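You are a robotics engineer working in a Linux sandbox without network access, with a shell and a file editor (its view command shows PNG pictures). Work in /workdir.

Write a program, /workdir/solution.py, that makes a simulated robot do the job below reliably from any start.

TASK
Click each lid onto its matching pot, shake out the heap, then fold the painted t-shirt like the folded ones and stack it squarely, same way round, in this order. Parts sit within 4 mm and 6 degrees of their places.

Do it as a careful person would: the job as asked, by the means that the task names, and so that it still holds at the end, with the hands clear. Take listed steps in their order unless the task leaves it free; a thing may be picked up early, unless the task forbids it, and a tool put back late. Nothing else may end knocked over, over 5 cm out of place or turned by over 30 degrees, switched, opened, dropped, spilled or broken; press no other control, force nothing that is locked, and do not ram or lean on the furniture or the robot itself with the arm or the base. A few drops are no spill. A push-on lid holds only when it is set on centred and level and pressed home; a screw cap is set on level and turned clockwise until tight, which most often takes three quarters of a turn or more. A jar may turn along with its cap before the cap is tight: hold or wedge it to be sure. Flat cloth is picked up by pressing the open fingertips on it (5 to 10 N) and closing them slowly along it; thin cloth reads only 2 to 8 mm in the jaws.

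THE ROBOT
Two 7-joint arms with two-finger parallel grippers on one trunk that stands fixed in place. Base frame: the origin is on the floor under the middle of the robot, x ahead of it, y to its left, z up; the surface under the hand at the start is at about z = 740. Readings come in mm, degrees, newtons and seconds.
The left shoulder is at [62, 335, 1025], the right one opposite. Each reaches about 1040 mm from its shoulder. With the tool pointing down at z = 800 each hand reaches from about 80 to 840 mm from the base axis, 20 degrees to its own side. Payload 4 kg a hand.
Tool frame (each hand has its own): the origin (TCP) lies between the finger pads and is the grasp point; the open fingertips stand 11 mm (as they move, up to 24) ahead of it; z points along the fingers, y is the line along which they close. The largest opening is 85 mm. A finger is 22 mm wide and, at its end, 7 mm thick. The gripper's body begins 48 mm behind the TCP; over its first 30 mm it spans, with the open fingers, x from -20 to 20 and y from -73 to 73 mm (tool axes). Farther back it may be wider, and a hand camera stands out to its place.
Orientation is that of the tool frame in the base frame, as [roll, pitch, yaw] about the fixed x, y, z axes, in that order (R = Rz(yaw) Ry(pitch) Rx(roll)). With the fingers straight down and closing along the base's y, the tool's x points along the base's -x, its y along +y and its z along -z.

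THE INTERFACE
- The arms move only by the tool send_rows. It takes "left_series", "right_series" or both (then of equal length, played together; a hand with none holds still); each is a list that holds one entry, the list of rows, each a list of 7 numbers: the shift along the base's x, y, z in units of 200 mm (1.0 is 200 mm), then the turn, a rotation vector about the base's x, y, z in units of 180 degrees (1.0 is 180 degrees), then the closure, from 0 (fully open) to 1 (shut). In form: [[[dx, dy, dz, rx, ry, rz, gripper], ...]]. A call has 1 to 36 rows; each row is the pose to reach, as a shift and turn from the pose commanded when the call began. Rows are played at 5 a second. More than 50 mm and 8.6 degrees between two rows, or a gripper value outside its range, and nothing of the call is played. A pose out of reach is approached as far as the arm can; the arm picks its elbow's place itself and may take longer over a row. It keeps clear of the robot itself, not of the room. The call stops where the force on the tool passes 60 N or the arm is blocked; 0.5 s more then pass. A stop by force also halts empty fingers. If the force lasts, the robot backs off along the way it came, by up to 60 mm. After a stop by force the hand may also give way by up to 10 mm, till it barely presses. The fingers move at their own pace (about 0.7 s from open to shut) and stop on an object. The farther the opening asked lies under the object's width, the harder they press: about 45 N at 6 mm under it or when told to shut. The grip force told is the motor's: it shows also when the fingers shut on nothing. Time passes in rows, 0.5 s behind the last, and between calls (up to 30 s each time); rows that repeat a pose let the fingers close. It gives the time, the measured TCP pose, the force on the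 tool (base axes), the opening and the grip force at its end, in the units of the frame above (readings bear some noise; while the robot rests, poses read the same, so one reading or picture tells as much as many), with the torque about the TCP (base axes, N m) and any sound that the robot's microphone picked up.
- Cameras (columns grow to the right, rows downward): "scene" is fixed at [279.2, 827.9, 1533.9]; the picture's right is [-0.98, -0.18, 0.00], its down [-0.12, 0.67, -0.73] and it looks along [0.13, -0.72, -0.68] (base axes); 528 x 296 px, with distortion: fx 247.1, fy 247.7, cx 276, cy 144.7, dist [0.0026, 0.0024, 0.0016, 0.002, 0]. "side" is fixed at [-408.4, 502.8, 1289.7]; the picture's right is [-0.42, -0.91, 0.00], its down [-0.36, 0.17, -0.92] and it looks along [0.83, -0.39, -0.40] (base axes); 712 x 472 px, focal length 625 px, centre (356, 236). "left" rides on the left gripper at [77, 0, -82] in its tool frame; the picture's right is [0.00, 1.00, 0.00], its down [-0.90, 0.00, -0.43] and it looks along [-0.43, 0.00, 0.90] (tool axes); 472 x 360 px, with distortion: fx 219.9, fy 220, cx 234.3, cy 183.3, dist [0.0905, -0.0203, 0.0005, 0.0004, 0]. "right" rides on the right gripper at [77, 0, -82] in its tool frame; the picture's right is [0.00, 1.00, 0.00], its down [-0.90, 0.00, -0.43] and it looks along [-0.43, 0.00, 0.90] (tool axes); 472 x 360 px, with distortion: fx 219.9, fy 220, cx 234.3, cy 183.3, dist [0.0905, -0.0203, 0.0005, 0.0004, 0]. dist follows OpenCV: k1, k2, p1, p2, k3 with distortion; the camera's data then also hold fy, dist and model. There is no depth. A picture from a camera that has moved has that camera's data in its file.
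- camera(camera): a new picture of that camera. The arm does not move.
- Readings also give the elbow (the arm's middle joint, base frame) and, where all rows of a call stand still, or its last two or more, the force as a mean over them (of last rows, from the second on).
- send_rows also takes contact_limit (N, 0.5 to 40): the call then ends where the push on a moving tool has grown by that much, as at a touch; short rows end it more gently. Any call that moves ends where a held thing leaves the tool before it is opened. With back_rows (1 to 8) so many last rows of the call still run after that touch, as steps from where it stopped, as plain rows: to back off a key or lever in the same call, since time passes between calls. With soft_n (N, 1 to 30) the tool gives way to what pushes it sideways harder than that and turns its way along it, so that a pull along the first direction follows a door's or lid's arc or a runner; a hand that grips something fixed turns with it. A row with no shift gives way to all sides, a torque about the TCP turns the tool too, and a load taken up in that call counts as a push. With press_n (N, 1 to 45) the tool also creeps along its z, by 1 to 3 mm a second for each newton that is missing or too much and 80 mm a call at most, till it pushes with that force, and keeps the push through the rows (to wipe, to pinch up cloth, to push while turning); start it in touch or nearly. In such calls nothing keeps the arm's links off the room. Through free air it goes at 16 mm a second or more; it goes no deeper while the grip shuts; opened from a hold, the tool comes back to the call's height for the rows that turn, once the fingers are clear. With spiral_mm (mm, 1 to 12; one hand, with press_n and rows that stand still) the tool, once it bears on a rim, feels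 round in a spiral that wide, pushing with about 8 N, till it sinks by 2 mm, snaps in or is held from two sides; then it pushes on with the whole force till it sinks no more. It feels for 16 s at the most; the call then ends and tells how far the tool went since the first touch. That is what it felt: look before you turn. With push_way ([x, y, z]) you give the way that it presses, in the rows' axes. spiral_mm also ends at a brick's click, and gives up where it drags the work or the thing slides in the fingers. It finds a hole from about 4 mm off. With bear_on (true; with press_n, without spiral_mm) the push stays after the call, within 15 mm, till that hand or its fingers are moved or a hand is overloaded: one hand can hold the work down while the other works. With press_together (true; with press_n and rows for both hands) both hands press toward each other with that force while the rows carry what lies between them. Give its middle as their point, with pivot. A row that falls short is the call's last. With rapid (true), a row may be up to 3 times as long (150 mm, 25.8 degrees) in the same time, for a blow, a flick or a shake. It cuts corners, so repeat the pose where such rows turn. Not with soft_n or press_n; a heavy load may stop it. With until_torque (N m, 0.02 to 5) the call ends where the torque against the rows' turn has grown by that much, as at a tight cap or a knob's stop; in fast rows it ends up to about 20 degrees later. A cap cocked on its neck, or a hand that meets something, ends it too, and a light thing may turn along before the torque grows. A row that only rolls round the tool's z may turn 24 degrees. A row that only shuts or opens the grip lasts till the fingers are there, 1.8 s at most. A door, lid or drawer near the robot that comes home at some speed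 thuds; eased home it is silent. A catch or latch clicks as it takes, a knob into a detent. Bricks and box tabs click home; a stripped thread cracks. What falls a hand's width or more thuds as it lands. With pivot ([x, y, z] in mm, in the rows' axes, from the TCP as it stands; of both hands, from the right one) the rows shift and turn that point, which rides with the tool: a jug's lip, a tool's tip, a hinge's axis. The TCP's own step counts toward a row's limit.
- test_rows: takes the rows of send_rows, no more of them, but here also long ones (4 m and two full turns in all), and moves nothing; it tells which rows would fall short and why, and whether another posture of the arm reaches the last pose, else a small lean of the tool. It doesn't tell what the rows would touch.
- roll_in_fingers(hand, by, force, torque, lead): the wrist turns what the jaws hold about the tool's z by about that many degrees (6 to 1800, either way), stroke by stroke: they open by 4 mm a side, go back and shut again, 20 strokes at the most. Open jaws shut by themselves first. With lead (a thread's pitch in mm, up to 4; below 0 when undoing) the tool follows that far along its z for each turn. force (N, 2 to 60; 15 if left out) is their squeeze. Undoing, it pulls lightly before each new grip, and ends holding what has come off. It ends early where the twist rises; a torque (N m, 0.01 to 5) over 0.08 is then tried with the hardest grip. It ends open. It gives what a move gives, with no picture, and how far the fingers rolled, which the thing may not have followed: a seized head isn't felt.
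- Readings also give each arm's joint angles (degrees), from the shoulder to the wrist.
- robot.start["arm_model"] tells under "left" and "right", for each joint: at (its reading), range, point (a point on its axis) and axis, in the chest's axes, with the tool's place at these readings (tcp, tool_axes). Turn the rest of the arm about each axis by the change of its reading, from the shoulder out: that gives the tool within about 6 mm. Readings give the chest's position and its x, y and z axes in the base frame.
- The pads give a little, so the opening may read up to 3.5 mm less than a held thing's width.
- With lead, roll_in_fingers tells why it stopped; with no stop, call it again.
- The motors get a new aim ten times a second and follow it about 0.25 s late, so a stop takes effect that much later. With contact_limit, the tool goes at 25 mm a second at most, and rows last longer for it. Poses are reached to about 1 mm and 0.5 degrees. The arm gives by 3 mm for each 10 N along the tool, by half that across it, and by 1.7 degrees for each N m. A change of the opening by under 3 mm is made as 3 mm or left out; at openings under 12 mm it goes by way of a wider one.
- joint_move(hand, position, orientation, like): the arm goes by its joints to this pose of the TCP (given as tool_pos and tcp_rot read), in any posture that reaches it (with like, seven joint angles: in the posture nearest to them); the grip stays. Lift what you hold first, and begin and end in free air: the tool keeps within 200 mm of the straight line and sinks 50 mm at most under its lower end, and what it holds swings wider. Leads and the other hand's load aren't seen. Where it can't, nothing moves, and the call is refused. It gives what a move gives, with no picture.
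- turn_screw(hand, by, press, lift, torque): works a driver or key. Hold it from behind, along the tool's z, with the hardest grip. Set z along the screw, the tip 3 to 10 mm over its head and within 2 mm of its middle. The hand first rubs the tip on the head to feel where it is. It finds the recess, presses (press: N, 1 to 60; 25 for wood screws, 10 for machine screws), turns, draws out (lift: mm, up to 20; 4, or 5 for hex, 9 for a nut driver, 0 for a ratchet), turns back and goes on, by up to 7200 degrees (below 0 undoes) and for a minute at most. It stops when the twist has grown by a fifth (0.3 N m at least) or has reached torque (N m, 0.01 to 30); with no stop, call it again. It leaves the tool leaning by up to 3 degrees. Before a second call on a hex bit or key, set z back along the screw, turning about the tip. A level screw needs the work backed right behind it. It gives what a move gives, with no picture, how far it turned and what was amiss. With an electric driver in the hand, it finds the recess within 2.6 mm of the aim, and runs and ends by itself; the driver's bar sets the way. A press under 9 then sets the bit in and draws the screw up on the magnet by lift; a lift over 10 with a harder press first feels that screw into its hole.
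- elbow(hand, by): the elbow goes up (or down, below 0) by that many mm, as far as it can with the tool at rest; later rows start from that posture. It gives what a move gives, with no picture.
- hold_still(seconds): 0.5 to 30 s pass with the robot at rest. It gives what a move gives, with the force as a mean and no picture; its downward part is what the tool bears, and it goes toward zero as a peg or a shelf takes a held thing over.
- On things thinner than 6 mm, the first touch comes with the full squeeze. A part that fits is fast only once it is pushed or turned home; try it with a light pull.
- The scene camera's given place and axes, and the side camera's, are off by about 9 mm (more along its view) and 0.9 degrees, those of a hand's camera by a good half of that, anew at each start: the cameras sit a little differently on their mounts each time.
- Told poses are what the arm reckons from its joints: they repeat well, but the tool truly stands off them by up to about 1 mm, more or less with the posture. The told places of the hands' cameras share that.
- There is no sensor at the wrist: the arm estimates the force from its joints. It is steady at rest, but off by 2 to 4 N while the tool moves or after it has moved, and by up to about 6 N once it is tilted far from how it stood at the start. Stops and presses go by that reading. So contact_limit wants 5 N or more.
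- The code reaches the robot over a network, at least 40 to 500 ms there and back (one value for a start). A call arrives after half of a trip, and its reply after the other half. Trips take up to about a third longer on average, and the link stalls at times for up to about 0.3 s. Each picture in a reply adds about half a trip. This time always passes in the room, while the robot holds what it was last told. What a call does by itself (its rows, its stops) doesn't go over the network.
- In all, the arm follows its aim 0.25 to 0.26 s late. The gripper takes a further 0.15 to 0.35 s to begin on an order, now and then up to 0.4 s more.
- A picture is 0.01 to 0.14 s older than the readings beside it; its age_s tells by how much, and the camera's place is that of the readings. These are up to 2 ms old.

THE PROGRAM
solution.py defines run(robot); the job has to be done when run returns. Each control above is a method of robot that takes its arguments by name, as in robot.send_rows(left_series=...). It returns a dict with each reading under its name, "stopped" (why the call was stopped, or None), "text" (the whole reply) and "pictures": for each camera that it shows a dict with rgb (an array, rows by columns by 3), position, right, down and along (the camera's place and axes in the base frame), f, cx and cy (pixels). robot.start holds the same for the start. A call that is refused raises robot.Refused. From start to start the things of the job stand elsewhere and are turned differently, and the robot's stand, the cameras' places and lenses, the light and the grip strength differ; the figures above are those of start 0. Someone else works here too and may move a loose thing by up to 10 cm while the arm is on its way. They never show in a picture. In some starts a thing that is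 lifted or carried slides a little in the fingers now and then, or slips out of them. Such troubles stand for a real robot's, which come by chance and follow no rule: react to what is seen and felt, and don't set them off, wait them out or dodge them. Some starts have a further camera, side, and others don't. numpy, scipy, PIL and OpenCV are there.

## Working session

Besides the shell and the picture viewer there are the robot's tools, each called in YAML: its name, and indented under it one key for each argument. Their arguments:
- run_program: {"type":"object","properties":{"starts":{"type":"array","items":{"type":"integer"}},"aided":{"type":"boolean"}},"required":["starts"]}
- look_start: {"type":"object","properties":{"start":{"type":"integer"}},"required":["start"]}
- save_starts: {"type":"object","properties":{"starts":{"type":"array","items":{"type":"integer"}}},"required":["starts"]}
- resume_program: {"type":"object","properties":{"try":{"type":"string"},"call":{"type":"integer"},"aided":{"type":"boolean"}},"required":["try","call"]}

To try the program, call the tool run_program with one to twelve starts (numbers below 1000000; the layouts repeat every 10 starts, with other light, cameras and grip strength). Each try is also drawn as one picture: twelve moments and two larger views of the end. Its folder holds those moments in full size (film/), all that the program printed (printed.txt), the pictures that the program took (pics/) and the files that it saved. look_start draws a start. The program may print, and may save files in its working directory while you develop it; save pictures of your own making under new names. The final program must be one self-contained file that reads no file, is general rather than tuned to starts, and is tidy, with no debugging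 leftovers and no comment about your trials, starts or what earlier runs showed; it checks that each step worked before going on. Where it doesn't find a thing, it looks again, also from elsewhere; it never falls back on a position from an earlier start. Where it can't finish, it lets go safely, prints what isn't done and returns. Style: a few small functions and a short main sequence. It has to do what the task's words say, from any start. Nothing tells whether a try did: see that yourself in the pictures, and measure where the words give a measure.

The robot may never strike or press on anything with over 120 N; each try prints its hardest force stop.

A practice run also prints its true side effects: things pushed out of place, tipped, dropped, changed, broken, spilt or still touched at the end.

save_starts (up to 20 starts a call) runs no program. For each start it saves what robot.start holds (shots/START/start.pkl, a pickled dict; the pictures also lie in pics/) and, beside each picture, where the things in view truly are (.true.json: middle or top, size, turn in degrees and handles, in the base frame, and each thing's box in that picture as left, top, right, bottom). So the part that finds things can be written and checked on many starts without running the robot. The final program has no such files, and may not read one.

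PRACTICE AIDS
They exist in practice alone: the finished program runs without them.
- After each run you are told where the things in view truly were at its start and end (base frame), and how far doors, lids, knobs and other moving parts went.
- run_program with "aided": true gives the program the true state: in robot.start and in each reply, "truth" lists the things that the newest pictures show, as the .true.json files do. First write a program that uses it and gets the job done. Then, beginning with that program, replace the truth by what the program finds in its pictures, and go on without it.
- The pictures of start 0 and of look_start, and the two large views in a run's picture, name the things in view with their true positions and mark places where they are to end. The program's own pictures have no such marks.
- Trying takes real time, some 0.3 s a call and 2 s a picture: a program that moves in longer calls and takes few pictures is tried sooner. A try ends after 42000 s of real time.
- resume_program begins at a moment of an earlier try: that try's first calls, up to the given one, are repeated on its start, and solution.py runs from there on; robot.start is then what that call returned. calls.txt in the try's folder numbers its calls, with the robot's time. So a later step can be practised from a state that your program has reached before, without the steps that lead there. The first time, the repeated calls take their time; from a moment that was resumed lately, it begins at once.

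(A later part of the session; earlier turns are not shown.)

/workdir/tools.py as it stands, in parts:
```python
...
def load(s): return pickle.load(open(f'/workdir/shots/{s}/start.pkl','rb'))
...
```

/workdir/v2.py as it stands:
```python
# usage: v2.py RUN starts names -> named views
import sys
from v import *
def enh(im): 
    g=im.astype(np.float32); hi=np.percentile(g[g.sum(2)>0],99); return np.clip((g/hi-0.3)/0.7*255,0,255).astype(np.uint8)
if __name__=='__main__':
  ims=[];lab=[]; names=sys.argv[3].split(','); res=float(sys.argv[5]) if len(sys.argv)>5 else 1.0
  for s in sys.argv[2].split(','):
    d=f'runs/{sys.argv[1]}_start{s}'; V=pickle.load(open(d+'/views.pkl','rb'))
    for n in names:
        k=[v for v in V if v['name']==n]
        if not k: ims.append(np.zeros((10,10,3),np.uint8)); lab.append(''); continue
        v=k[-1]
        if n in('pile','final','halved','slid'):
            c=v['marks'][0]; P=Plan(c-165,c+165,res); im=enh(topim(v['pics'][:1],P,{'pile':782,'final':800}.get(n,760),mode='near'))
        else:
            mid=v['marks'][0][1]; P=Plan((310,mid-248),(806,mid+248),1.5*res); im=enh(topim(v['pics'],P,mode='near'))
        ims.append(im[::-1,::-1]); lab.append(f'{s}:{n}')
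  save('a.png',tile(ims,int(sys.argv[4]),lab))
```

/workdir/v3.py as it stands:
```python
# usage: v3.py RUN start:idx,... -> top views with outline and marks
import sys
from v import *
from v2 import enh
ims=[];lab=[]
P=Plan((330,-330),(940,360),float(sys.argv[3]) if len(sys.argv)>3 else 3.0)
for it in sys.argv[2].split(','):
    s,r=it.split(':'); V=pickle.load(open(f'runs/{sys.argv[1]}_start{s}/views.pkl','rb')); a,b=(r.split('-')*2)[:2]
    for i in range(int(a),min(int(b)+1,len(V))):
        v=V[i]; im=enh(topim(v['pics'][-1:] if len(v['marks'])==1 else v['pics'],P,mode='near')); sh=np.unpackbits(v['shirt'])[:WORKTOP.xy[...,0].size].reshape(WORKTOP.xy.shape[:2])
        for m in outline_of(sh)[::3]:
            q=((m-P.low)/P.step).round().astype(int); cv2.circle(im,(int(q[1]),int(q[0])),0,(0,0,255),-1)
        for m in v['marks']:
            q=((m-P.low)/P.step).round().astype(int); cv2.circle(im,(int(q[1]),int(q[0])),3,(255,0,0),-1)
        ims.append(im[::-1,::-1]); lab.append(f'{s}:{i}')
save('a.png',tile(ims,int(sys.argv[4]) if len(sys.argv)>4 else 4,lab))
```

View /workdir/tmp/a.png

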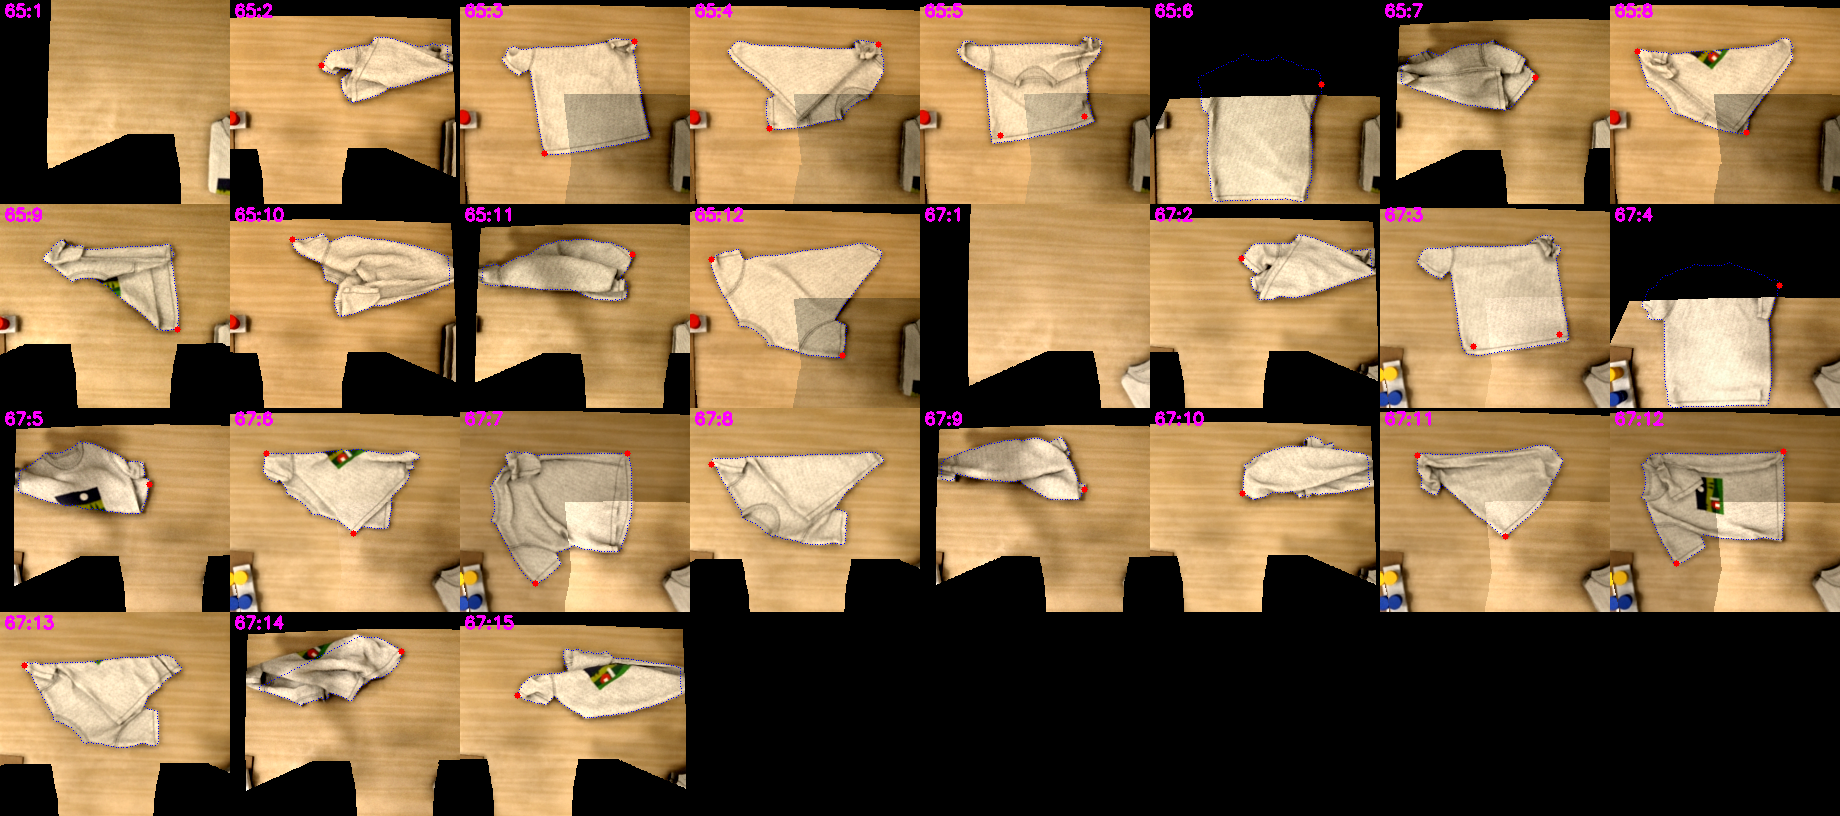

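```bash
cd /workdir; grep -B4 -E "left the tool" runs/020_start66/log.txt runs/020_start78/log.txt | grep -v elbow | cut -c1-330; echo; grep -B7 "out of reach\|was blocked;" runs/020_start78/log.txt | cut -c1-250; echo; grep -B8 "upper arm" runs/020_start72/log.txt | cut -c1-250; echo; grep -B10 -A3 "upper arm" runs/020_start68/log.txt | cut -c1-250
```

```text
runs/020_start66/log.txt-view 522.8 606.25 105175.0
runs/020_start66/log.txt-pinch 539.5 ('left', [524.0, 155.0, 763.0, 2.0, 0.0, 0.0, 36.0], [0.0, -1.2, 4.5], 8.8, [2.2, 1.6, 6.7]) ('right', [535.0, -101.0, 763.0, 2.0, 0.0, 0.0, 36.0], [0.1, 2.2, 3.3], 3.6, [0.8, 2.2, 6.3]) None
runs/020_start66/log.txt:TROUBLE a hand did not get where it was sent: stopped in row 4 (left hand): the held thing left the tool; the commanded pose is now the measured one 362.563513454708 {'left': array([ 6.20000000e+02,  1.51171362e+02,  1.27000000e+03, -1.19842941e+00,
--
runs/020_start78/log.txt-flat? 8.8 [830.  25.] -10 349.0 -15 [ 96. 256.]
runs/020_start78/log.txt-pinch 834.8 ('left', [512.0, 247.0, 763.0, 2.0, 0.0, 0.0, 36.0], [2.1, -2.1, 3.6], 8.4, [-0.3, -2.7, 7.0]) ('right', [524.0, -13.0, 763.0, 2.0, 0.0, 0.0, 36.0], [-0.2, 1.6, 4.0], 8.4, [1.6, 2.0, 7.1]) None
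runs/020_start78/log.txt:TROUBLE a hand did not get where it was sent: stopped in row 4 (right hand): the held thing left the tool; the commanded pose is now the measured one 364.6742488206757 {'left': array([ 6.20000000e+02,  2.21057400e+02,  1.27000000e+03, -2.41708408e-01,

elbow left 13 [112.1, 310.0, 1442.0] [475.0, 100.0, 1183.0, 0.0, 25.0, 0.0, 85.0] [26.8, 7.9, -14.7, 78.6, 19.0, 75.2, -43.2]
pinch 640.6 ('left', [573.0, 87.0, 763.0, -74.0, 0.0, -0.0, 36.0], [2.6, -0.5, 15.7], 6.8, [-0.9, -0.8, 7.2]) None
elbow right 0 [54.0, -336.0, 1446.1] [421.0, -299.0, 1120.0, 0.0, 10.0, 0.0, 85.0] [1.8, -0.7, -3.4, 94.6, 0.7, 76.0, -5.0]
shaken 647.6 [4.1]
laid 653.3 [3.5]
elbow right -1 [76.0, -336.0, 1445.1] [467.0, -330.0, 1101.0, -0.0, 15.0, -0.0, 85.0] [-0.8, 2.2, -0.8, 96.2, 0.2, 66.7, -0.1]
elbow right -13 [120.0, -314.9, 1441.0] [504.0, -142.0, 1094.0, -0.0, 25.0, 0.0, 85.0] [19.3, 8.6, -13.2, 93.9, 17.4, 57.2, -38.8]
TROUBLE the shirt is out of reach
elbow right -8 [144.0, -335.1, 1436.7] [585.0, -299.0, 1182.0, 0.0, 25.0, 0.0, 85.0] [0.2, 11.6, -5.4, 73.8, 3.4, 70.0, -5.7]
TROUBLE a hand did not get where it was sent: stopped in row 9 (right hand): the arm was blocked; the commanded pose is now the measured one 43.215064192706066 {'right': array([834.14798766, 168.03593072, 812.38017031,  35.84407713,

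unwound left 677.4 [-31.2, 3.7, 8.7, 90.8, 0.9, 71.3, 39.8]
elbow right 89 [98.0, -233.9, 1432.8] [304.0, -272.0, 888.0, -99.0, 0.0, 0.0, 36.0] [73.6, 13.3, 72.1, 135.8, -19.6, 41.5, -86.1]
elbow right -168 [182.0, -494.0, 1392.1] [425.0, -306.0, 1147.0, 0.0, 0.0, -0.0, 85.0] [123.6, -30.0, 81.5, 82.0, 30.5, 101.3, -37.0]
raised [123.0, -393.1, 1436.1] 683.5
packet final 687.2 [ 415. -222.] -9.7 204 207 806.1 [ 1. 84.]
square? [21. -1.] [-3.  9.] 28 [-109. -103.] [ 95. 105.]
elbow right -152 [309.1, -339.0, 1364.1] [425.0, -58.0, 1148.0, -0.0, 0.0, 1.0, 85.0] [175.1, -37.0, 94.7, 65.8, 38.7, 105.7, -66.7]
raised [308.0, -339.0, 1365.1] 689.6
TROUBLE a hand did not get where it was sent: stopped in row 5 (right hand): the arm was blocked (upper arm on something outside); the commanded pose is now the measured one 14.849579118614754 {'right': array([ 420., -300., 1120.,    0.,   10.,    0.

sits [ -19.8 -444.2  -36.1] [-0.3 -4.6]
elbow left -54 [318.1, 47.9, 1201.2] [527.0, -5.0, 870.0, 60.0, -11.0, 20.0, 85.0] [48.6, 64.7, 32.5, 38.0, -17.6, 101.7, -88.8]
grasp left (0, 0) 37.6 [-2.3, 3.0, -1.0] [372.0, 238.0, 1290.9]
elbow left 67 [356.1, 243.9, 1311.1] [528.0, 69.0, 807.0, -0.0, 0.0, 0.0, 28.0] [17.3, 47.4, -20.7, 84.9, 19.7, 51.5, -44.0]
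elbow right 0 [54.1, -336.1, 1446.2] [420.0, -300.0, 1120.0, -0.0, 10.0, -0.0, 85.0] [5.7, -0.9, 0.3, 94.8, 1.0, 76.0, -5.7]
elbow right -44 [281.0, -342.9, 1383.1] [520.0, -40.0, 980.0, 45.0, -0.0, 45.0, 56.0] [-2.0, 31.9, -16.0, 95.5, -45.9, 54.0, 62.4]
TROUBLE a hand did not get where it was sent: stopped in row 4 (right hand): the arm was blocked; the commanded pose is now the measured one 77.68874923685783 {'right': array([560.        ,  80.89710153, 930.        ,  75.        ,
         0.        ,  90.        ,  56.        ])}
trouble a hand did not get where it was sent: stopped in row 4 (right hand): the arm was blocked; the commanded pose is now the measured one 77.68874923685783 {'right': array([560.        ,  80.89710153, 930.        ,  75.        ,
         0.        ,  90.        ,  56.        ])}
TROUBLE a hand did not get where it was sent: stopped in row 5 (right hand): the arm was blocked (upper arm on something outside); the commanded pose is now the measured one 48.141260882135356 {'right': array([ 5.35225388e+02, -3.21155496e+01,  9.792
       -5.99130285e-01,  6.24154635e+01,  5.60000000e+01])}
TROUBLE a hand did not get where it was sent: stopped in row 4 (right hand): the arm was blocked (upper arm on something outside); the commanded pose is now the measured one 48.27261816849282 {'right': array([528.00586528, -32.95375181, 983.63208784,
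        -2.12315637,  62.53544182,  56.        ])}
```

```bash
cd /workdir; cat src/e_lids.py
```

```text
# ---------------------------------------------------------------- capping the pots

AROUND = ((-80, (-10, -25)), (0, (-20, 0)), (80, (-10, 25)), (130, (-10, 0)))
SEAT_HEIGHT, LID_GAP, LID_GRIP = 6.0, 56.0, 28.0
FREE_PLACE = (520, 70)


def wide_views(arms):
    for target in ((470, 450), (700, 450), (470, 150), (750, 100)):
        yield arms.look(LEFT, np.array([*target, TABLE]), 450)


def find_paints(arms):
    """A picture that shows the coloured discs, and their middle."""
    for picture in wide_views(arms):
        discs = [spot_disc([picture], colour, is_lid) for colour in PAINTS for is_lid in (True, False)]
        places = [disc.centre for disc in discs if disc]
        if len(places) >= 3:
            return picture, (np.min(places, 0) + np.max(places, 0)) / 2
    raise Trouble("the paint set is not to be seen")


def calibrate(arms, pictures, lids, pots):
    """Make the discs' places exact, and with them how the hands' cameras sit on their mounts; returns whether that worked."""
    for _ in range(2):
        mounts = fit_discs(pictures, lids, pots, calibrate=True)
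        if mounts is None:
            return False
        pictures = [remounted(picture, mounts[picture["hand"]]) for picture in pictures]
        arms.mounts = {hand: arms.mounts[hand] + mounts[hand] for hand in HANDS}
    return True


def survey_paints(arms):
    """Find the lids and the pots from all round; returns both by colour."""
    for distance in (300, 370, 260):
        first, middle = find_paints(arms)
        pictures = [first] + [arms.look(LEFT, middle, distance, yaw, lean) for yaw, lean in AROUND]
        arms.park(LEFT)
        pictures += [arms.look(RIGHT, middle, distance + 100, yaw, lean) for yaw, lean in ((10, (10, 35)), (80, (5, 35)))]
        arms.park(RIGHT)
        lids = {colour: spot_disc(pictures, colour, True) for colour in PAINTS}
        pots = {colour: spot_disc(pictures, colour, False, lids[colour]) for colour in PAINTS}
        if all([*lids.values(), *pots.values()]) and calibrate(arms, pictures, [*lids.values()], [*pots.values()]):
            return lids, pots
    raise Trouble("a lid or a pot is not to be seen")


def tool_over(disc, hold, height, gap):
    """The pose whose fingertips, shut on a lid with the hold's yaw and pitch, have its top at this height over the disc."""
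    yaw, pitch = hold
    rotation = tilt(disc.lean) * Rotation.from_euler("yxz", [pitch, 180, yaw], degrees=True)
    middle = disc.centre - (height - LID_HEIGHT / 2) * pointing(disc.lean)
    return pose_of(middle - rotation.apply([0, 0, tip_ahead(2 * LID_RADIUS) - 3.5 + 9 * heading(abs(pitch))[1]]), rotation, gap)


def best_hold(lid, pot, others):
    """How to turn the hand on the lid so that it reaches both places and has room for its fingers."""
    def cost(hold):
        yaw, pitch = hold
        ends = [tool_over(lid, hold, 0, LID_GAP), tool_over(pot, hold, SEAT_HEIGHT, LID_GAP)]
        across = heading(yaw + 90)
        room = min(np.linalg.norm(lid.centre[:2] + side * across - other.centre[:2]) for side in (-45, 45) for other in [pot, *others])
        return (abs(pitch) + 0.03 * abs(yaw) + 0.4 * abs(across @ lid.lean) + max(0, 60 - room)
                + 3 * sum(abs(overreach(LEFT, end[:3], end[4:6])) for end in ends))

    return min(((yaw, pitch) for yaw in range(-110, 111, 10) for pitch in range(-30, 31, 5)), key=cost)


def still_there(picture, disc, within=2.5):
    eye, body = picture["position"], disc.centre + disc.is_lid * LID_HEIGHT / 2 * pointing(disc.lean)
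    misses = [np.linalg.norm(np.cross(body - eye, ray)) for _, ray, _ in round_patches(picture, disc.colour)]
    edge = disc_outline(picture, disc)
    if edge is not None:
        misses.append(np.linalg.norm(np.cross(disc.centre - eye, unit(rays_of(picture, edge).mean(0)))))
    return min(misses, default=np.inf) < within


def measure(pictures, disc):
    """Make the disc's place exact, or mark a lid as upturned; returns whether the pictures allow either."""
    disc.upturned = disc.is_lid and disc.centre[2] < TABLE + 30 and looks_hollow(pictures[:3], disc)
    return disc.upturned or fit_discs(pictures, [disc], []) is not None


def locate(arms, old, other=None):
    """Measure a lid or a pot anew from close by; if it has gone, search ever wider for it, passing over the other."""
    place = old.centre
    for attempt in range(5):
        pictures = [arms.look(LEFT, place, 220, yaw, lean, TABLE + 160) for yaw, lean in ((-60, (-12, -20)), (0, (-25, 0)), (60, (-12, 20)))]
        if attempt:
            pictures += [arms.look(LEFT, place, 380, yaw, lean) for yaw, lean in AROUND[:3]]
        disc = Disc(old.colour, old.is_lid, old.centre, old.lean)
        if sum(still_there(picture, old, 4.0) for picture in pictures) >= 2 and measure(pictures, disc):
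            note("stayed", disc.colour, disc.is_lid, attempt, disc.upturned, disc.centre.round(1), (disc.centre - old.centre).round(1), disc.lean.round(1))
            return disc
        disc = spot_disc(pictures, old.colour, old.is_lid, other)
        if attempt and not disc:
            disc = next(filter(None, (spot_disc([picture], old.colour, old.is_lid, other) for picture in wide_views(arms))), None)
        if disc and np.linalg.norm(disc.centre[:2] - place[:2]) > 45:
            place = disc.centre
        elif disc and measure(pictures, disc):
            note("found", disc.colour, disc.is_lid, attempt, disc.upturned, disc.centre.round(1), (disc.centre - old.centre).round(1), disc.lean.round(1))
            return disc
    raise Trouble(f"the {old.colour} {'lid' if old.is_lid else 'pot'} is not to be found")


def hover_over(arms, disc, hover, other=None):
    """Go to the pose `hover(disc)` and see that the disc still lies there; returns it as last measured."""
    moved = True
    for _ in range(4):
        arms.travel({LEFT: hover(disc)}, TABLE + 120)
        if not moved or still_there(arms.picture(LEFT), disc):
            return disc
        old, disc = disc, locate(arms, disc, other)
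        moved = np.linalg.norm(disc.centre - old.centre) > 2.5
    raise Trouble(f"the {disc.colour} things do not lie still")


def holds_lid(arms, hand):
    return arms.grip[hand] == LID_GRIP and abs(arms.gap(hand) - 2 * LID_RADIUS) < 3.5


def check_lid_held(arms, hand=LEFT):
    if not holds_lid(arms, hand):
        raise Trouble("the lid is not in the fingers")


def grasp_lid(arms, hand, lid, hold):
    down = tool_over(lid, hold, 0, LID_GAP)
    arms.move({hand: [tool_over(lid, hold, 12, LID_GAP), down, down, but(down, gap=LID_GRIP)]}, step=[20, 6, 6, 6])
    note("grasp", hand, hold, arms.gap(hand), arms.readings[hand + "_force"], arms.readings[hand + "_elbow"])
    check_lid_held(arms, hand)


def release_lid(arms, hand, disc, hold):
    arms.move({hand: [but(arms.at(hand), gap=LID_GAP)] * 2 + [tool_over(disc, hold, 50, LID_GAP)]}, step=25)


def pick_lid(arms, lid, pot, others):
    """Take the lid by its side; returns how the hand is turned on it."""
    lid = hover_over(arms, lid, lambda disc: tool_over(disc, best_hold(disc, pot, others), 50, LID_GAP), pot)
    hold = best_hold(lid, pot, others)
    grasp_lid(arms, LEFT, lid, hold)
    arms.move({LEFT: tool_over(lid, hold, 40, LID_GRIP)}, step=20)
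    check_lid_held(arms)
    return hold


def turn_over(arms, colour, hold):
    """Pass an upturned lid to the right hand, which lays it down the right way up; returns it as it lies there."""
    given, taken = (Disc(colour, True, (560, 230 + side * LID_HEIGHT / 2, TABLE + 190), (0, -90 * side)) for side in (1, -1))
    laid, offer, crosswise = Disc(colour, True, (*FREE_PLACE, TABLE + LID_HEIGHT + 1)), (15, hold[1]), (75, 0)
    arms.travel({LEFT: tool_over(given, offer, 0, LID_GRIP), RIGHT: pose([520, -40, TABLE + 240], 45, (0, 45), LID_GAP)})
    for distance in (130, 60):
        arms.travel({RIGHT: tool_over(taken, crosswise, distance, LID_GAP)})
    grasp_lid(arms, RIGHT, taken, crosswise)
    snap(arms)
    release_lid(arms, LEFT, given, offer)
    arms.park(LEFT)
    arms.travel({RIGHT: tool_over(laid, crosswise, 15, LID_GRIP)})
    arms.move({RIGHT: tool_over(laid, crosswise, 0, LID_GRIP)}, step=6)
    release_lid(arms, RIGHT, laid, crosswise)
    arms.park(RIGHT)
    return laid


def free_hands(arms):
    """Open and withdraw both hands; a lid that they hold is first lowered onto the free middle of the table."""
    for hand in (RIGHT, LEFT):
        if holds_lid(arms, hand) and not holds_lid(arms, OTHER[hand]):
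            arms.travel({hand: pose([*FREE_PLACE, TABLE + 55], arms.at(hand)[3], gap=LID_GRIP)})
            arms.move({hand: but(arms.at(hand), z=TABLE + 15)}, step=10, contact_limit=6)
        opened = but(arms.at(hand), gap=max(LID_GAP, arms.grip[hand]))
        arms.move({hand: [opened, opened, but(opened, by=-50 * pointing(opened[4:6]))]}, step=25)
        arms.park(hand)


def put_lid(arms, pot, hold):
    """Set the lid on the pot, centred and level, and let go of it; returns the pot as last measured."""
    pot = hover_over(arms, pot, lambda disc: but(tool_over(disc, hold, 50, LID_GRIP), by=(*(-45 * heading(hold[0])), 0)))
    arms.move({LEFT: [tool_over(pot, hold, 40, LID_GRIP)] + [tool_over(pot, hold, 19, LID_GRIP)] * 2}, step=15)
    check_lid_held(arms)
    arms.play({LEFT: [arms.at(LEFT)] * 7}, press_n=10, push_way=pointing(pot.lean).tolist())
    note("set", np.round(arms.at(LEFT)[:3] - tool_over(pot, hold, 0, LID_GRIP)[:3], 1), arms.readings["left_force"], arms.heard)
    release_lid(arms, LEFT, pot, hold)
    return pot


def snapped(arms):
    return any("snap" in sound or "click" in sound for sound in arms.heard)


def press_lid(arms, lid):
    """Press on the lid's middle with the shut fingertips, harder and harder, until it snaps."""
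    axis, yaw = pointing(lid.lean), arms.at(LEFT)[3]
    lean = reachable_lean(LEFT, lid.centre + [0, 0, tip_ahead(0)], lid.lean)
    above, near = (pose(lid.centre - clear * axis - tip_ahead(0) * pointing(lean), yaw, lean, 0) for clear in (40, 5))
    arms.travel({LEFT: above}, TABLE + 120)
    arms.move({LEFT: [above, near]}, step=15)
    for force in (18, 30, 45):
        if not snapped(arms):
            arms.play({LEFT: [arms.at(LEFT)] * 8}, press_n=force, push_way=axis.tolist())
            note("press", force, np.round(arms.at(LEFT)[:3] - near[:3], 1), arms.readings["left_force"], arms.heard)
    for _ in range(3):
        if not snapped(arms) and np.linalg.norm(arms.readings["left_force"]) < 53:
            arms.play({LEFT: [but(arms.at(LEFT), by=2.0 * axis)] * 3})
            note("deeper", np.round(arms.at(LEFT)[:3] - near[:3], 1), arms.readings["left_force"], arms.heard)
    arms.move({LEFT: above}, step=15)
    arms.move({LEFT: but(above, gap=OPEN, by=(0, 0, 30))})


def sits_on(lid, pot):
    offset, axis = lid.centre - pot.centre, pointing(pot.lean)
    note("sits", offset.round(1), (lid.lean - pot.lean).round(1))
    return np.linalg.norm(np.cross(offset, axis)) < 4 and 0 < -offset @ axis < 14 and np.hypot(*lid.lean - pot.lean) < 12


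def cap_pot(arms, lid, pot, others):
    """Returns the lid as it sits on the pot."""
    pot = locate(arms, pot)
    lid = locate(arms, lid, pot)
    for _ in range(6):
        arms.heard.clear()
        try:
            hold = pick_lid(arms, lid, pot, others)
            fail_once(lid)
            if lid.upturned or flip_once(lid):
                lid = turn_over(arms, lid.colour, hold)
            else:
                pot = put_lid(arms, pot, hold)
                lid = Disc(lid.colour, True, pot.centre - SEAT_HEIGHT * pointing(pot.lean), pot.lean)
        except Trouble as trouble:
            note("trouble", trouble)
            free_hands(arms)
        lid = locate(arms, lid, pot)
        if sits_on(lid, pot) and not snapped(arms):
            press_lid(arms, lid)
            lid = locate(arms, lid, pot)
        if sits_on(lid, pot) and snapped(arms):
            return lid
    raise Trouble(f"the {lid.colour} lid does not click on")


def cap_pots(arms, lids, pots):
    for colour in PAINTS:
        others = [discs[other] for discs in (lids, pots) for other in PAINTS if other != colour]
        lids[colour] = cap_pot(arms, lids[colour], pots[colour], others)
    arms.park(LEFT)
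```

```bash
cd /workdir; grep -n -E " (539|54[0-9]|55[0-9])\.[0-9]" runs/020_start66/calls.txt | head -20 | cut -c1-200; grep -A6 "left the tool" runs/020_start66/log.txt runs/020_start78/log.txt | cut -c1-220; grep -h "left the tool" runs/01*/log.txt | cut -c1-140; python - <<'E'
import pickle
for s in (66,78,70,72,64,73,69,82):
    V=pickle.load(open(f'/workdir/runs/020_start{s}/views.pkl','rb')); print(s,[(i,v['name']) for i,v in enumerate(V) if v['name']],len(V))
E
python v3.py 020 66:2-14,78:10-22 3.0 8
```

```text
288:288 539.5 s send_rows
289:289 539.8 s camera
290:290 541.5 s send_rows
291:291 545.2 s send_rows
292:292 546.8 s send_rows
293:293 549.3 s send_rows
294:294 551.5 s send_rows
295:295 554.1 s send_rows
296:296 557.1 s send_rows
297:297 559.6 s send_rows
runs/020_start66/log.txt:TROUBLE a hand did not get where it was sent: stopped in row 4 (left hand): the held thing left the tool; the commanded pose is now the measured one 362.563513454708 {'left': array([ 6.20000000e+
runs/020_start66/log.txt-        2.47805670e+01, -1.57491958e+00,  0.00000000e+00]), 'right': array([ 6.20000000e+02, -9.11713616e+01,  1.27000000e+03, -9.98429413e-01,
runs/020_start66/log.txt-        2.7774
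runs/020_start66/log.txt-elbow left 75 [251.9, 376.9, 1396.9] [530.0, 250.0, 986.0, 1.0, 2.0, -0.0, 36.0] [-11.8, 28.4, -33.2, 85.4, 16.4, 69.4, -24.9]
runs/020_start66/log.txt-elbow right 73 [281.9, -90.0, 1288.9] [680.0, 30.0, 889.0, 0.0, 24.0, 3.0, 36.0] [48.3, 50.6, 29.0, 66.6, -16.4, 45.0, -23.9]
runs/020_start66/log.txt-elbow left 12 [73.9, 360.1, 1444.0] [380.0, 600.0, 1120.0, 0.0, 10.0, 10.0, 85.0] [-55.4, 4.8, -17.9, 89.9, 3.6, 71.6, 37.0]
runs/020_start66/log.txt-elbow right -9 [54.0, -345.2, 1445.0] [420.0, -300.0, 1120.0, 0.0, 10.0, 0.0, 85.0] [43.5, -2.6, 36.7, 95.9, 2.6, 75.8, -7.0]
--
runs/020_start78/log.txt:TROUBLE a hand did not get where it was sent: stopped in row 4 (right hand): the held thing left the tool; the commanded pose is now the measured one 364.6742488206757 {'left': array([ 6.20000000
runs/020_start78/log.txt-        2.20342467e+01, -4.15389525e-01,  0.00000000e+00]), 'right': array([ 6.20000000e+02, -2.60573996e+01,  1.27000000e+03,  4.60211475e-01,
runs/020_start78/log.txt-        3.14
runs/020_start78/log.txt-elbow left 103 [252.0, 403.8, 1392.0] [520.0, 250.0, 989.0, 2.0, 2.0, -0.0, 36.0] [-19.1, 29.9, -45.9, 87.2, 23.0, 70.6, -32.3]
runs/020_start78/log.txt-elbow right -6 [230.2, -310.9, 1409.0] [532.0, -249.0, 994.0, 2.0, 2.0, 0.0, 36.0] [8.2, 24.0, -1.9, 85.8, 0.7, 67.9, -7.8]
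runs/020_start78/log.txt-elbow left 26 [66.1, 372.0, 1443.0] [380.0, 600.0, 1120.0, -0.0, 10.0, 10.0, 85.0] [-73.2, 6.3, -38.1, 89.4, 6.4, 71.7, 34.5]
runs/020_start78/log.txt-elbow right 0 [54.1, -336.1, 1446.0] [420.0, -300.0, 1120.0, -0.0, 10.0, -0.0, 85.0] [4.7, -0.8, -0.6, 94.6, 0.9, 76.2, -5.5]
trouble a hand did not get where it was sent: stopped in row 3 (left hand): the held thing left the tool; the commanded pose is now the meas
66 [(0, 'pile')] 12
78 [(0, 'pile'), (5, 'flat'), (6, 'fold1'), (7, 'fold2'), (8, 'pile'), (9, 'final'), (10, 'inspect'), (11, 'pile'), (20, 'flat'), (21, 'fold1'), (22, 'fold2'), (23, 'pile'), (24, 'final'), (25, 'inspect')] 26
70 [(0, 'pile'), (4, 'flat'), (5, 'fold1'), (6, 'fold2'), (7, 'pile'), (8, 'final'), (9, 'inspect'), (10, 'pile')] 25
72 [(0, 'pile'), (4, 'flat'), (5, 'fold1'), (6, 'fold2'), (7, 'pile'), (8, 'final'), (9, 'pile')] 15
64 [(0, 'pile'), (5, 'flat'), (6, 'fold1'), (7, 'fold2'), (8, 'pile'), (9, 'final'), (10, 'inspect'), (11, 'pile')] 15
73 [(0, 'pile'), (4, 'flat'), (5, 'fold1'), (6, 'fold2'), (7, 'pile'), (8, 'final'), (9, 'inspect'), (10, 'pile')] 14
69 [(0, 'pile'), (9, 'flat'), (10, 'fold1'), (11, 'fold2'), (12, 'pile'), (13, 'final'), (14, 'inspect')] 15
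82 [(0, 'pile'), (4, 'flat'), (5, 'fold1'), (6, 'fold2'), (7, 'pile'), (8, 'final'), (9, 'inspect'), (10, 'pile'), (15, 'flat'), (16, 'fold1'), (17, 'fold2'), (18, 'pile'), (19, 'final'), (20, 'inspect')] 21
```

View /workdir/tmp/a.png

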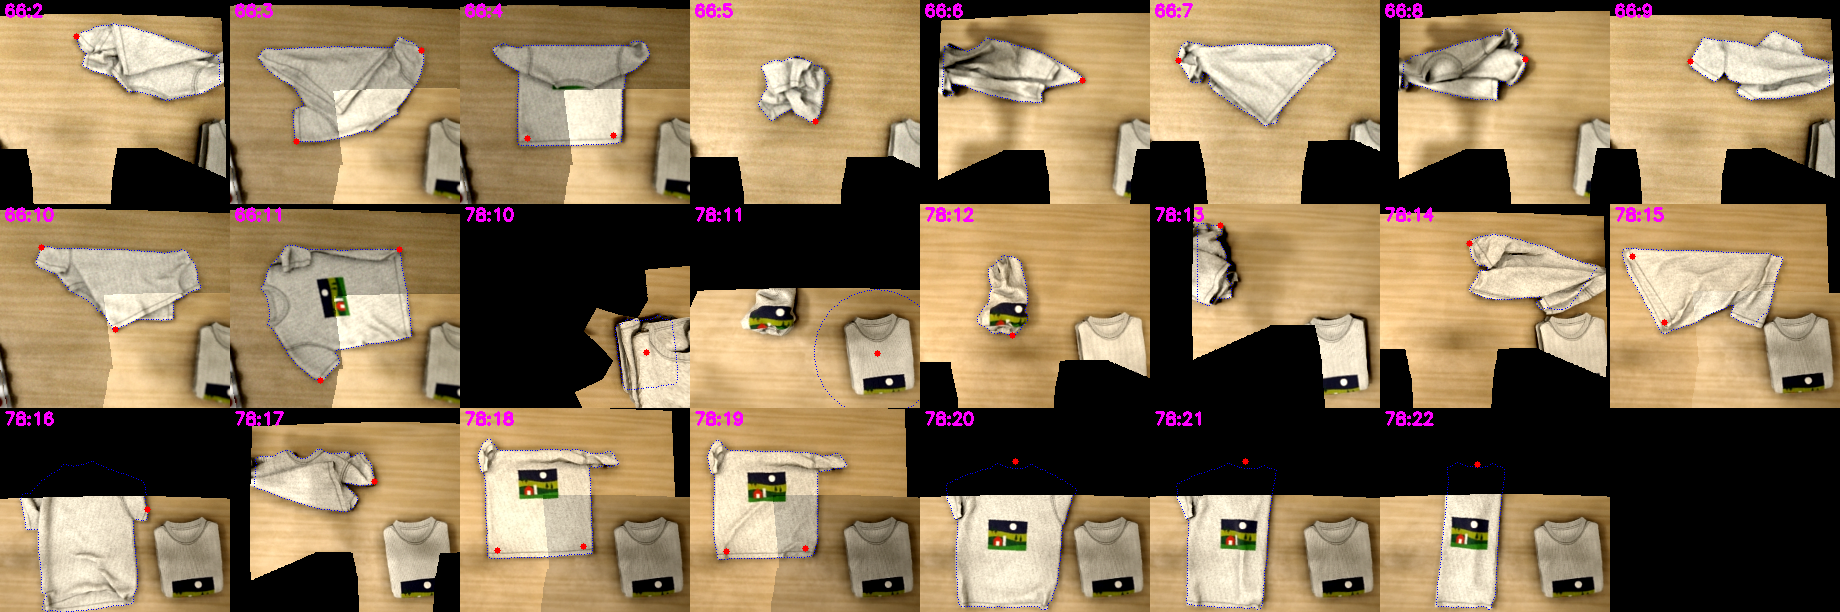

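```bash
cd /workdir; cat > pst2.py <<'E'
import glob,re,sys,numpy as np
for d in sorted(glob.glob(f'runs/{sys.argv[1]}_start*')):
    L=open(d+'/log.txt').read().splitlines(); out=[]
    for l in L:
        if l.startswith('pinch '):
            g=[(m[1][0],float(m[4]),eval(m[3])[2],eval(m[5])[2]) for m in re.finditer(r"\('(left|right)', (\[[^\]]*\]), (\[[^\]]*\]), ([-\d.]+), (\[[^\]]*\])\)",l)]
            out.append('|'+','.join('%s%.1f(z%.0f)'%x[:3] for x in g))
        elif l.startswith('shaken'): out.append('>'+l.split(' ',2)[2].replace(' ',''))
        elif 'left the tool' in l: out.append('LOST')
    print(d[-2:],''.join(out))
E
python pst2.py 020 | cut -c1-900
```

```text
64 |r3.1(z6)>[2.8]|l7.1(z5)>[7.1,2.8]|l3.1(z3),r4.0(z6)>[3.1,4.3]|l3.1(z3),r3.7(z4)>[3.1,3.7]|l5.3(z4),r3.1(z4)|l3.7(z4),r3.7(z5)|l7.8(z16),r8.4(z19)|r7.1(z-18)|l3.1(z10)>[2.5]|r4.0(z4)>[4.0]|l4.3(z4)>[4.3,4.0]
65 |r3.4(z8)>[3.4]|l3.0(z4)>[2.7,3.4]|l3.4(z3),r6.1(z7)>[3.4,5.7]|l3.0(z4),r4.2(z9)>[3.0,3.4]|l8.7(z4),r3.0(z4)>[2.3,3.0]|l6.8(z4)>[4.2]|r3.0(z3)>[4.2,3.0]|l8.7(z7),r3.0(z5)>[5.3,3.0]|r3.4(z3)>[3.4]|l2.3(z4)>[2.3]|r3.0(z3)>[2.3,3.0]
66 |r3.2(z5)>[2.9]|l2.9(z5)>[2.3,2.9]|l5.2(z4),r8.5(z3)>[2.9,4.3]|l8.8(z4),r3.6(z3)LOST|l4.9(z7)>[4.3]|r2.9(z5)>[4.3,2.3]|l6.5(z6)>[5.9]|r8.5(z6)>[4.0]|l3.6(z4)>[3.6,4.0]|l5.6(z5),r3.6(z3)>[4.9,3.6]|l7.9(z4),r4.0(z3)>[3.6,4.0]
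67 |r4.4(z9)>[4.0]|l2.4(z4)>[2.4,4.0]|l3.6(z4),r2.8(z4)>[3.2,2.8]|l3.2(z4)>[3.2]|r7.6(z8)>[3.2,3.2]|l8.4(z5),r2.0(z6)|r2.0(z6)>[5.2,2.0]|l2.8(z4),r2.8(z4)>[2.8,2.8]|l4.4(z5)>[4.4]|r3.2(z6)>[3.2]|l3.6(z7)>[3.6,3.2]|l3.6(z7),r2.8(z4)>[3.2,2.8]|l2.8(z3),r4.4(z6)>[2.4,4.0]|l8.0(z6)>[4.0]|r2.8(z5)>[2.8]|l3.6(z4)>[3.6,2.8]
68 
69 |r6.4(z5)>[4.8]|l3.5(z7)>[3.2]|r2.6(z3)>[3.2,2.6]|l3.8(z6),r2.6(z3)>[3.5,2.6]|l3.5(z3),r3.5(z4)>[3.5,3.5]|l3.5(z4)>[3.5]|r8.3(z5)>[3.2,4.5]|l3.5(z3),r4.8(z3)>[3.2,4.5]|l4.5(z3),r8.0(z3)|l3.8(z3),r3.8(z4)|l7.0(z16),r8.0(z17)
70 |r3.2(z6)>[2.4]|l3.2(z5)>[3.2,2.4]|l2.4(z4),r3.5(z4)>[2.4,3.5]|l4.8(z4),r4.0(z3)|l3.5(z4),r4.5(z4)|l7.2(z17),r7.2(z18)|r7.7(z-16)|l2.9(z11)>[2.4]|r4.5(z6)>[4.0]|l4.0(z5)>[4.0,4.0]|l4.5(z8)>[4.5]|r3.2(z4)>[3.2]|l8.0(z6)>[4.8,2.9]|l3.5(z7),r2.9(z5)>[3.5,2.9]|l3.2(z4),r2.9(z5)>[2.9,2.9]|l3.5(z5)>[3.5]|r1.9(z3)|r2.9(z3)>[2.9]|l2.9(z4)>[2.9,2.4]|l4.5(z4),r2.4(z4)>[4.5,2.4]|l3.5(z3),r3.5(z3)>[3.5,3.5]
71 |r2.7(z5)>[2.7]|l2.7(z3)>[2.7,2.4]|l2.4(z3),r8.4(z4)>[2.4,3.9]|l4.5(z3),r3.9(z4)|l5.7(z3),r3.9(z3)|l7.2(z16),r6.9(z17)
72 |r3.3(z5)>[3.0]|l3.3(z3)>[3.3,3.0]|l2.2(z3),r4.8(z3)>[2.2,4.4]|l5.2(z4),r5.5(z3)|l4.8(z3),r3.3(z4)|l7.8(z16),r8.9(z17)|r8.1(z-20)|l4.8(z20)>[4.1]|r3.7(z6)>[3.7]|l4.4(z5)>[4.4,3.3]|l3.7(z4),r3.7(z4)>[3.7,3.7]
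73 |r3.7(z6)>[3.1]|l5.3(z5)>[5.3,3.1]|l3.1(z4),r8.7(z4)>[3.1,2.5]|l4.3(z4),r4.3(z3)|l6.5(z4),r6.5(z4)|l8.1(z16),r4.0(z16)|r9.3(z-20)|l5.9(z16)>[4.3]|r2.5(z4)>[1.9]|l2.5(z4)>[1.9,1.9]
78 |r2.7(z6)>[2.7]|l2.4(z4)>[2.4,2.7]|l2.7(z4),r5.1(z4)>[2.4,4.9]|l3.2(z3),r8.9(z4)>[3.2,1.9]|l3.5(z4),r5.1(z4)|l4.3(z4),r3.5(z4)|l7.3(z16),r4.9(z17)|r8.4(z-15)|l6.8(z16)>[4.1]|r4.1(z7)>[3.5]|l2.7(z4)>[2.7,3.2]|l4.3(z3),r2.7(z4)>[4.1,2.4]|l5.1(z4)>[4.9]|r4.1(z5)>[4.9,4.1]|l8.4(z4),r8.4(z4)LOST|l8.4(z4),r3.2(z4)>[3.5,2.7]|l3.5(z3),r4.3(z4)|l3.2(z4),r4.1(z4)|l8.1(z16),r7.6(z18)
82 |r3.6(z5)>[3.2]|l4.0(z4)>[4.0,3.2]|l3.2(z4),r7.6(z4)>[3.2,3.2]|l3.2(z4),r3.6(z4)|l3.6(z4),r2.8(z4)|l8.0(z16),r7.6(z18)|r8.0(z-19)|l4.4(z16)>[4.0]|r2.8(z6)>[2.8]|l3.2(z6)>[3.2,2.8]|l3.2(z4),r3.6(z4)>[3.2,3.6]|l3.6(z4),r3.6(z4)|l4.4(z4),r2.8(z4)|l7.2(z17),r7.2(z18)
```

```bash
cd /workdir; python - <<'E'
import glob,re
for d in sorted(glob.glob('runs/016_start*')+glob.glob('runs/020_start*')):
    try: L=open(d+'/log.txt').read().splitlines()
    except: continue
    w=[l for l in L if l.startswith('bench')]
    prev=''
    for l in L:
        if l.startswith('elbow right'):
            e=eval(re.search(r'\[[^\]]*\]',l)[0])
            if e[1]<-400: print(d[-2:],w[0].split()[-1] if w else '',prev[:14],l[12:150])
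        elif l.startswith('carried'):
            try:
                e=eval(l[l.index('[['):])[1]
                if e[1]<-400: print(d[-2:],'carried',e)
            except: pass
            prev=l
        elif not l.startswith(('elbow','raised','unwound')): prev=l
E
grep -A7 "^carried" runs/020_start78/log.txt | cut -c1-170 | head -14; cat m_t.py | head -50
```

```text
52 -575.0 grasp left (0, -98 [275.9, -434.9, 1369.9] [520.0, -120.0, 980.0, 45.0, -0.0, 45.0, 56.0] [-24.4, 35.3, -36.0, 96.2, -31.4, 53.8, 58.0]
52 -575.0 grasp right (7 -236 [461.1, -458.0, 1033.9] [560.0, 131.0, 930.0, 75.0, -0.0, 90.0, 28.0] [-16.4, 89.6, -69.2, 87.1, -46.7, 28.6, 124.0]
52 -575.0 grasp left (0, -102 [275.0, -439.9, 1370.1] [520.0, -120.0, 980.0, 45.0, 0.0, 45.0, 56.0] [-25.4, 35.5, -37.4, 96.7, -31.0, 53.0, 58.4]
52 -575.0 grasp right (7 -237 [460.9, -459.1, 1030.0] [560.0, 131.0, 930.0, 75.0, -0.0, 90.0, 28.0] [-16.6, 90.1, -70.0, 87.0, -44.9, 28.1, 122.2]
54 -627.5 grasp left (0, -97 [276.0, -433.9, 1371.2] [520.0, -120.0, 980.0, 45.0, -0.0, 45.0, 56.0] [-24.3, 35.2, -35.5, 96.4, -32.2, 53.9, 59.2]
54 -627.5 grasp right (7 -232 [462.0, -451.9, 1049.0] [560.0, 132.0, 930.0, 75.0, 0.0, 90.0, 28.0] [-15.7, 87.5, -66.3, 87.5, -52.5, 30.1, 127.8]
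54 -627.5 grasp left (0, -95 [274.0, -431.1, 1372.1] [520.0, -120.0, 980.0, 45.0, -0.0, 45.0, 56.0] [-23.7, 34.8, -34.9, 96.3, -32.0, 53.9, 58.6]
54 -627.5 grasp right (7 -231 [462.0, -452.1, 1048.9] [560.0, 131.0, 930.0, 75.0, 0.0, 90.0, 28.0] [-15.6, 87.4, -66.0, 87.2, -52.4, 30.8, 127.6]
56 -622.5 grasp left (0, -92 [275.2, -429.0, 1373.2] [520.0, -120.0, 980.0, 45.0, -0.0, 45.0, 56.0] [-23.1, 34.7, -33.9, 96.2, -32.9, 54.4, 59.4]
56 -622.5 grasp right (7 -224 [463.0, -443.9, 1067.9] [560.0, 131.0, 930.0, 75.0, 0.0, 90.0, 28.0] [-14.6, 84.9, -62.4, 87.5, -58.7, 33.2, 131.5]
56 -622.5 grasp left (0, -98 [273.9, -434.8, 1371.8] [520.0, -120.0, 980.0, 45.0, 0.0, 45.0, 56.0] [-24.6, 34.9, -36.2, 96.7, -31.5, 53.2, 58.4]
56 -622.5 grasp right (7 -231 [462.2, -451.0, 1053.0] [560.0, 131.0, 931.0, 75.0, 0.0, 90.0, 28.0] [-15.5, 86.9, -65.6, 87.5, -53.7, 30.8, 128.4]
58 -487.5          0.    -155 [438.0, -430.2, 1181.0] [555.0, 56.0, 936.0, 74.0, -1.0, 87.0, 56.0] [-13.8, 68.8, -38.5, 92.2, -73.5, 54.9, 134.5]
60 -577.5 grasp left (10 -96 [275.0, -432.9, 1372.0] [520.0, -121.0, 980.0, 45.0, -0.0, 45.0, 56.0] [-24.0, 35.0, -35.4, 96.3, -31.9, 53.7, 58.6]
60 -577.5 grasp right (7 -233 [462.0, -453.1, 1048.1] [560.0, 131.0, 930.0, 75.0, 0.0, 90.0, 28.0] [-15.8, 87.7, -66.6, 87.5, -52.1, 29.9, 127.4]
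60 -577.5 grasp left (0, -101 [275.0, -437.9, 1370.1] [520.0, -120.0, 981.0, 45.0, 0.0, 45.0, 56.0] [-25.2, 35.5, -37.1, 96.5, -31.1, 53.0, 58.4]
60 -577.5 grasp right (7 -236 [460.9, -456.9, 1034.1] [560.0, 132.0, 930.0, 75.0, -0.0, 90.0, 28.0] [-16.3, 89.6, -69.1, 87.1, -47.0, 28.6, 123.9]
62 -577.5 grasp left (0, -96 [277.0, -433.1, 1371.0] [520.0, -120.0, 980.0, 45.0, -1.0, 45.0, 56.0] [-23.7, 35.2, -35.1, 95.8, -31.8, 54.5, 58.7]
62 -577.5 grasp right (7 -230 [462.0, -450.9, 1052.8] [560.0, 131.0, 930.0, 75.0, -0.0, 90.0, 28.0] [-15.5, 87.0, -65.8, 87.2, -52.6, 30.7, 127.0]
62 -577.5 grasp right (7 -230 [462.0, -450.0, 1056.1] [560.0, 131.0, 930.0, 75.0, 0.0, 90.0, 28.0] [-15.4, 86.6, -64.9, 87.6, -54.9, 31.2, 129.3]
68  grasp left (-8 -149 [448.9, -404.9, 1165.9] [560.0, 80.0, 930.0, 75.0, 0.0, 90.0, 56.0] [-10.0, 70.9, -36.6, 90.8, -79.5, 56.9, 140.8]
69 -672.5 carried [7.0,  -113 [89.1, -456.0, 1425.1] [398.0, -400.0, 1148.0, 0.0, 0.0, 0.0, 85.0] [97.7, -18.7, 87.1, 85.2, 18.6, 95.2, -8.9]
72 -575.0 grasp left (0, -231 [447.1, -489.0, 1064.9] [560.0, 81.0, 931.0, 75.0, -0.0, 90.0, 56.0] [-21.1, 85.3, -63.5, 90.0, -50.7, 34.7, 126.1]
72 -575.0 grasp left (0, -237 [446.0, -496.1, 1049.1] [560.0, 81.0, 930.0, 75.0, -0.0, 90.0, 56.0] [-22.1, 87.5, -66.4, 90.0, -45.9, 32.7, 123.2]
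72 -575.0 carried [7.0,  -168 [182.0, -494.0, 1392.1] [425.0, -306.0, 1147.0, 0.0, 0.0, -0.0, 85.0] [123.6, -30.0, 81.5, 82.0, 30.5, 101.3, -37.0]
72 -575.0 TROUBLE a hand -207 [173.9, -525.9, 1379.1] [420.0, -285.0, 1122.0, 1.0, 10.0, -0.0, 85.0] [117.8, -33.4, 66.5, 95.3, 38.6, 92.3, -48.6]
carried [6.8, 4.9] [[306.0, 249.1, 1356.1], [286.0, -84.9, 1282.1]]
carried [6.8, 4.9] [[332.2, 131.1, 1276.9], [363.1, -203.1, 1287.8]]
carried [6.8, 4.9] [[214.9, 85.3, 1330.1], [259.9, -143.1, 1344.9]]
elbow left -77 [157.1, 107.1, 1367.9] [384.0, -143.0, 888.0, 96.0, 3.0, -24.0, 36.0] [68.0, 34.9, 29.8, 99.4, -51.6, 40.7, -104.3]
unwound left 542.6 [-34.6, 3.9, 5.0, 90.5, 1.0, 71.5, 39.5]
elbow right 147 [185.0, -167.0, 1391.9] [399.0, -282.0, 886.0, -83.0, -1.0, -0.0, 36.0] [55.1, 28.4, 65.0, 120.3, -32.7, 52.3, -54.7]
raised [183.0, -239.8, 1416.9] 544.3
elbow right -29 [194.0, -350.9, 1423.0] [502.0, -292.0, 1148.0, -0.0, 0.0, -0.0, 85.0] [-6.3, 19.0, -17.6, 65.7, 5.9, 96.0, -9.7]
packet final 550.0 [ 495. -203.] 3.1 192 212 803.1 [-1. 88.]
square? [14.  5.] [ 5. 10.] 25 [-102. -111.] [ 90. 103.]
--
carried [7.6, 7.6] [[301.0, 258.9, 1361.9], [285.1, -78.0, 1277.1]]
carried [7.6, 7.6] [[335.1, 140.0, 1281.0], [365.2, -194.9, 1281.9]]
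carried [7.6, 7.6] [[227.0, 97.0, 1333.0], [261.0, -125.9, 1333.0]]


def run(robot):
    arms = Arms(robot)
    arms.unwind(LEFT, view_of(LEFT, np.array([470, 450, TABLE]), 450))
    arms.unwind(RIGHT, PARKED[RIGHT])
    def state(tag):
        r = arms.readings
        print(tag, [(arms.at(h)[:3].round().astype(int).tolist(), np.round(r[h + "_elbow"]).astype(int).tolist(), np.round(r[h + "_joint angles"]).astype(int).tolist()) for h in HANDS])
    def attempt(tag, f, tell=False):
        try:
            f()
            if tell: state(tag + " ok")
        except Trouble as t:
            state(tag + " FAIL"); print("   ", arms.readings["text"][:260].replace("\n", " | "))
    for middle, j3, near_lean, away in ((100, 35, 20, 0), (100, 35, 20, -25), (100, 35, 0, 0), (30, 35, 20, 0), (100, 0, 20, 0), (140, 35, 20, -25), (140, 0, 10, -15)):
        print("==", middle, j3, near_lean, away)
        arms.park(LEFT); arms.park(RIGHT)
        g = PARKED[RIGHT]
        arms.readings = robot.joint_move(hand=RIGHT, position=g[:3].tolist(), like=[j3, 10, j3, 90, 0, 70, 0], orientation=attitude(g[3], g[4:6]).as_euler("xyz", degrees=True).tolist())
        attempt("look", lambda: arms.travel({LEFT: overhead(LEFT, 500, middle + 160), RIGHT: overhead(RIGHT, 540, middle - 160, 1280, 0)}))
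        goals = {LEFT: pinch_pose(LEFT, (365, middle + 78), 0, near_lean, z=TABLE + 5), RIGHT: pinch_pose(RIGHT, (725, middle + 88), 25 * (middle > 110), z=TABLE + 5)}
        attempt("down", lambda: arms.travel(goals, TABLE + 150), True)
        held = {h: but(arms.at(h), by=(0, -18, 0)) for h in HANDS}
        attempt("swing", lambda: arms.move({h: [but(p, by=(0, -15, 25)), but(p, by=(0, -169, 147), lean=p[4:6] + [0, away * (h == LEFT)])] for h, p in held.items()}, step=30), True)
        attempt("back", lambda: arms.move(held, step=30))
        attempt("left away", lambda: arms.travel({LEFT: overhead(LEFT, 520, 330, 1200, 15)}))
        attempt("right away", lambda: arms.travel({RIGHT: overhead(RIGHT, 520, -330, 1200, 15)}))
```

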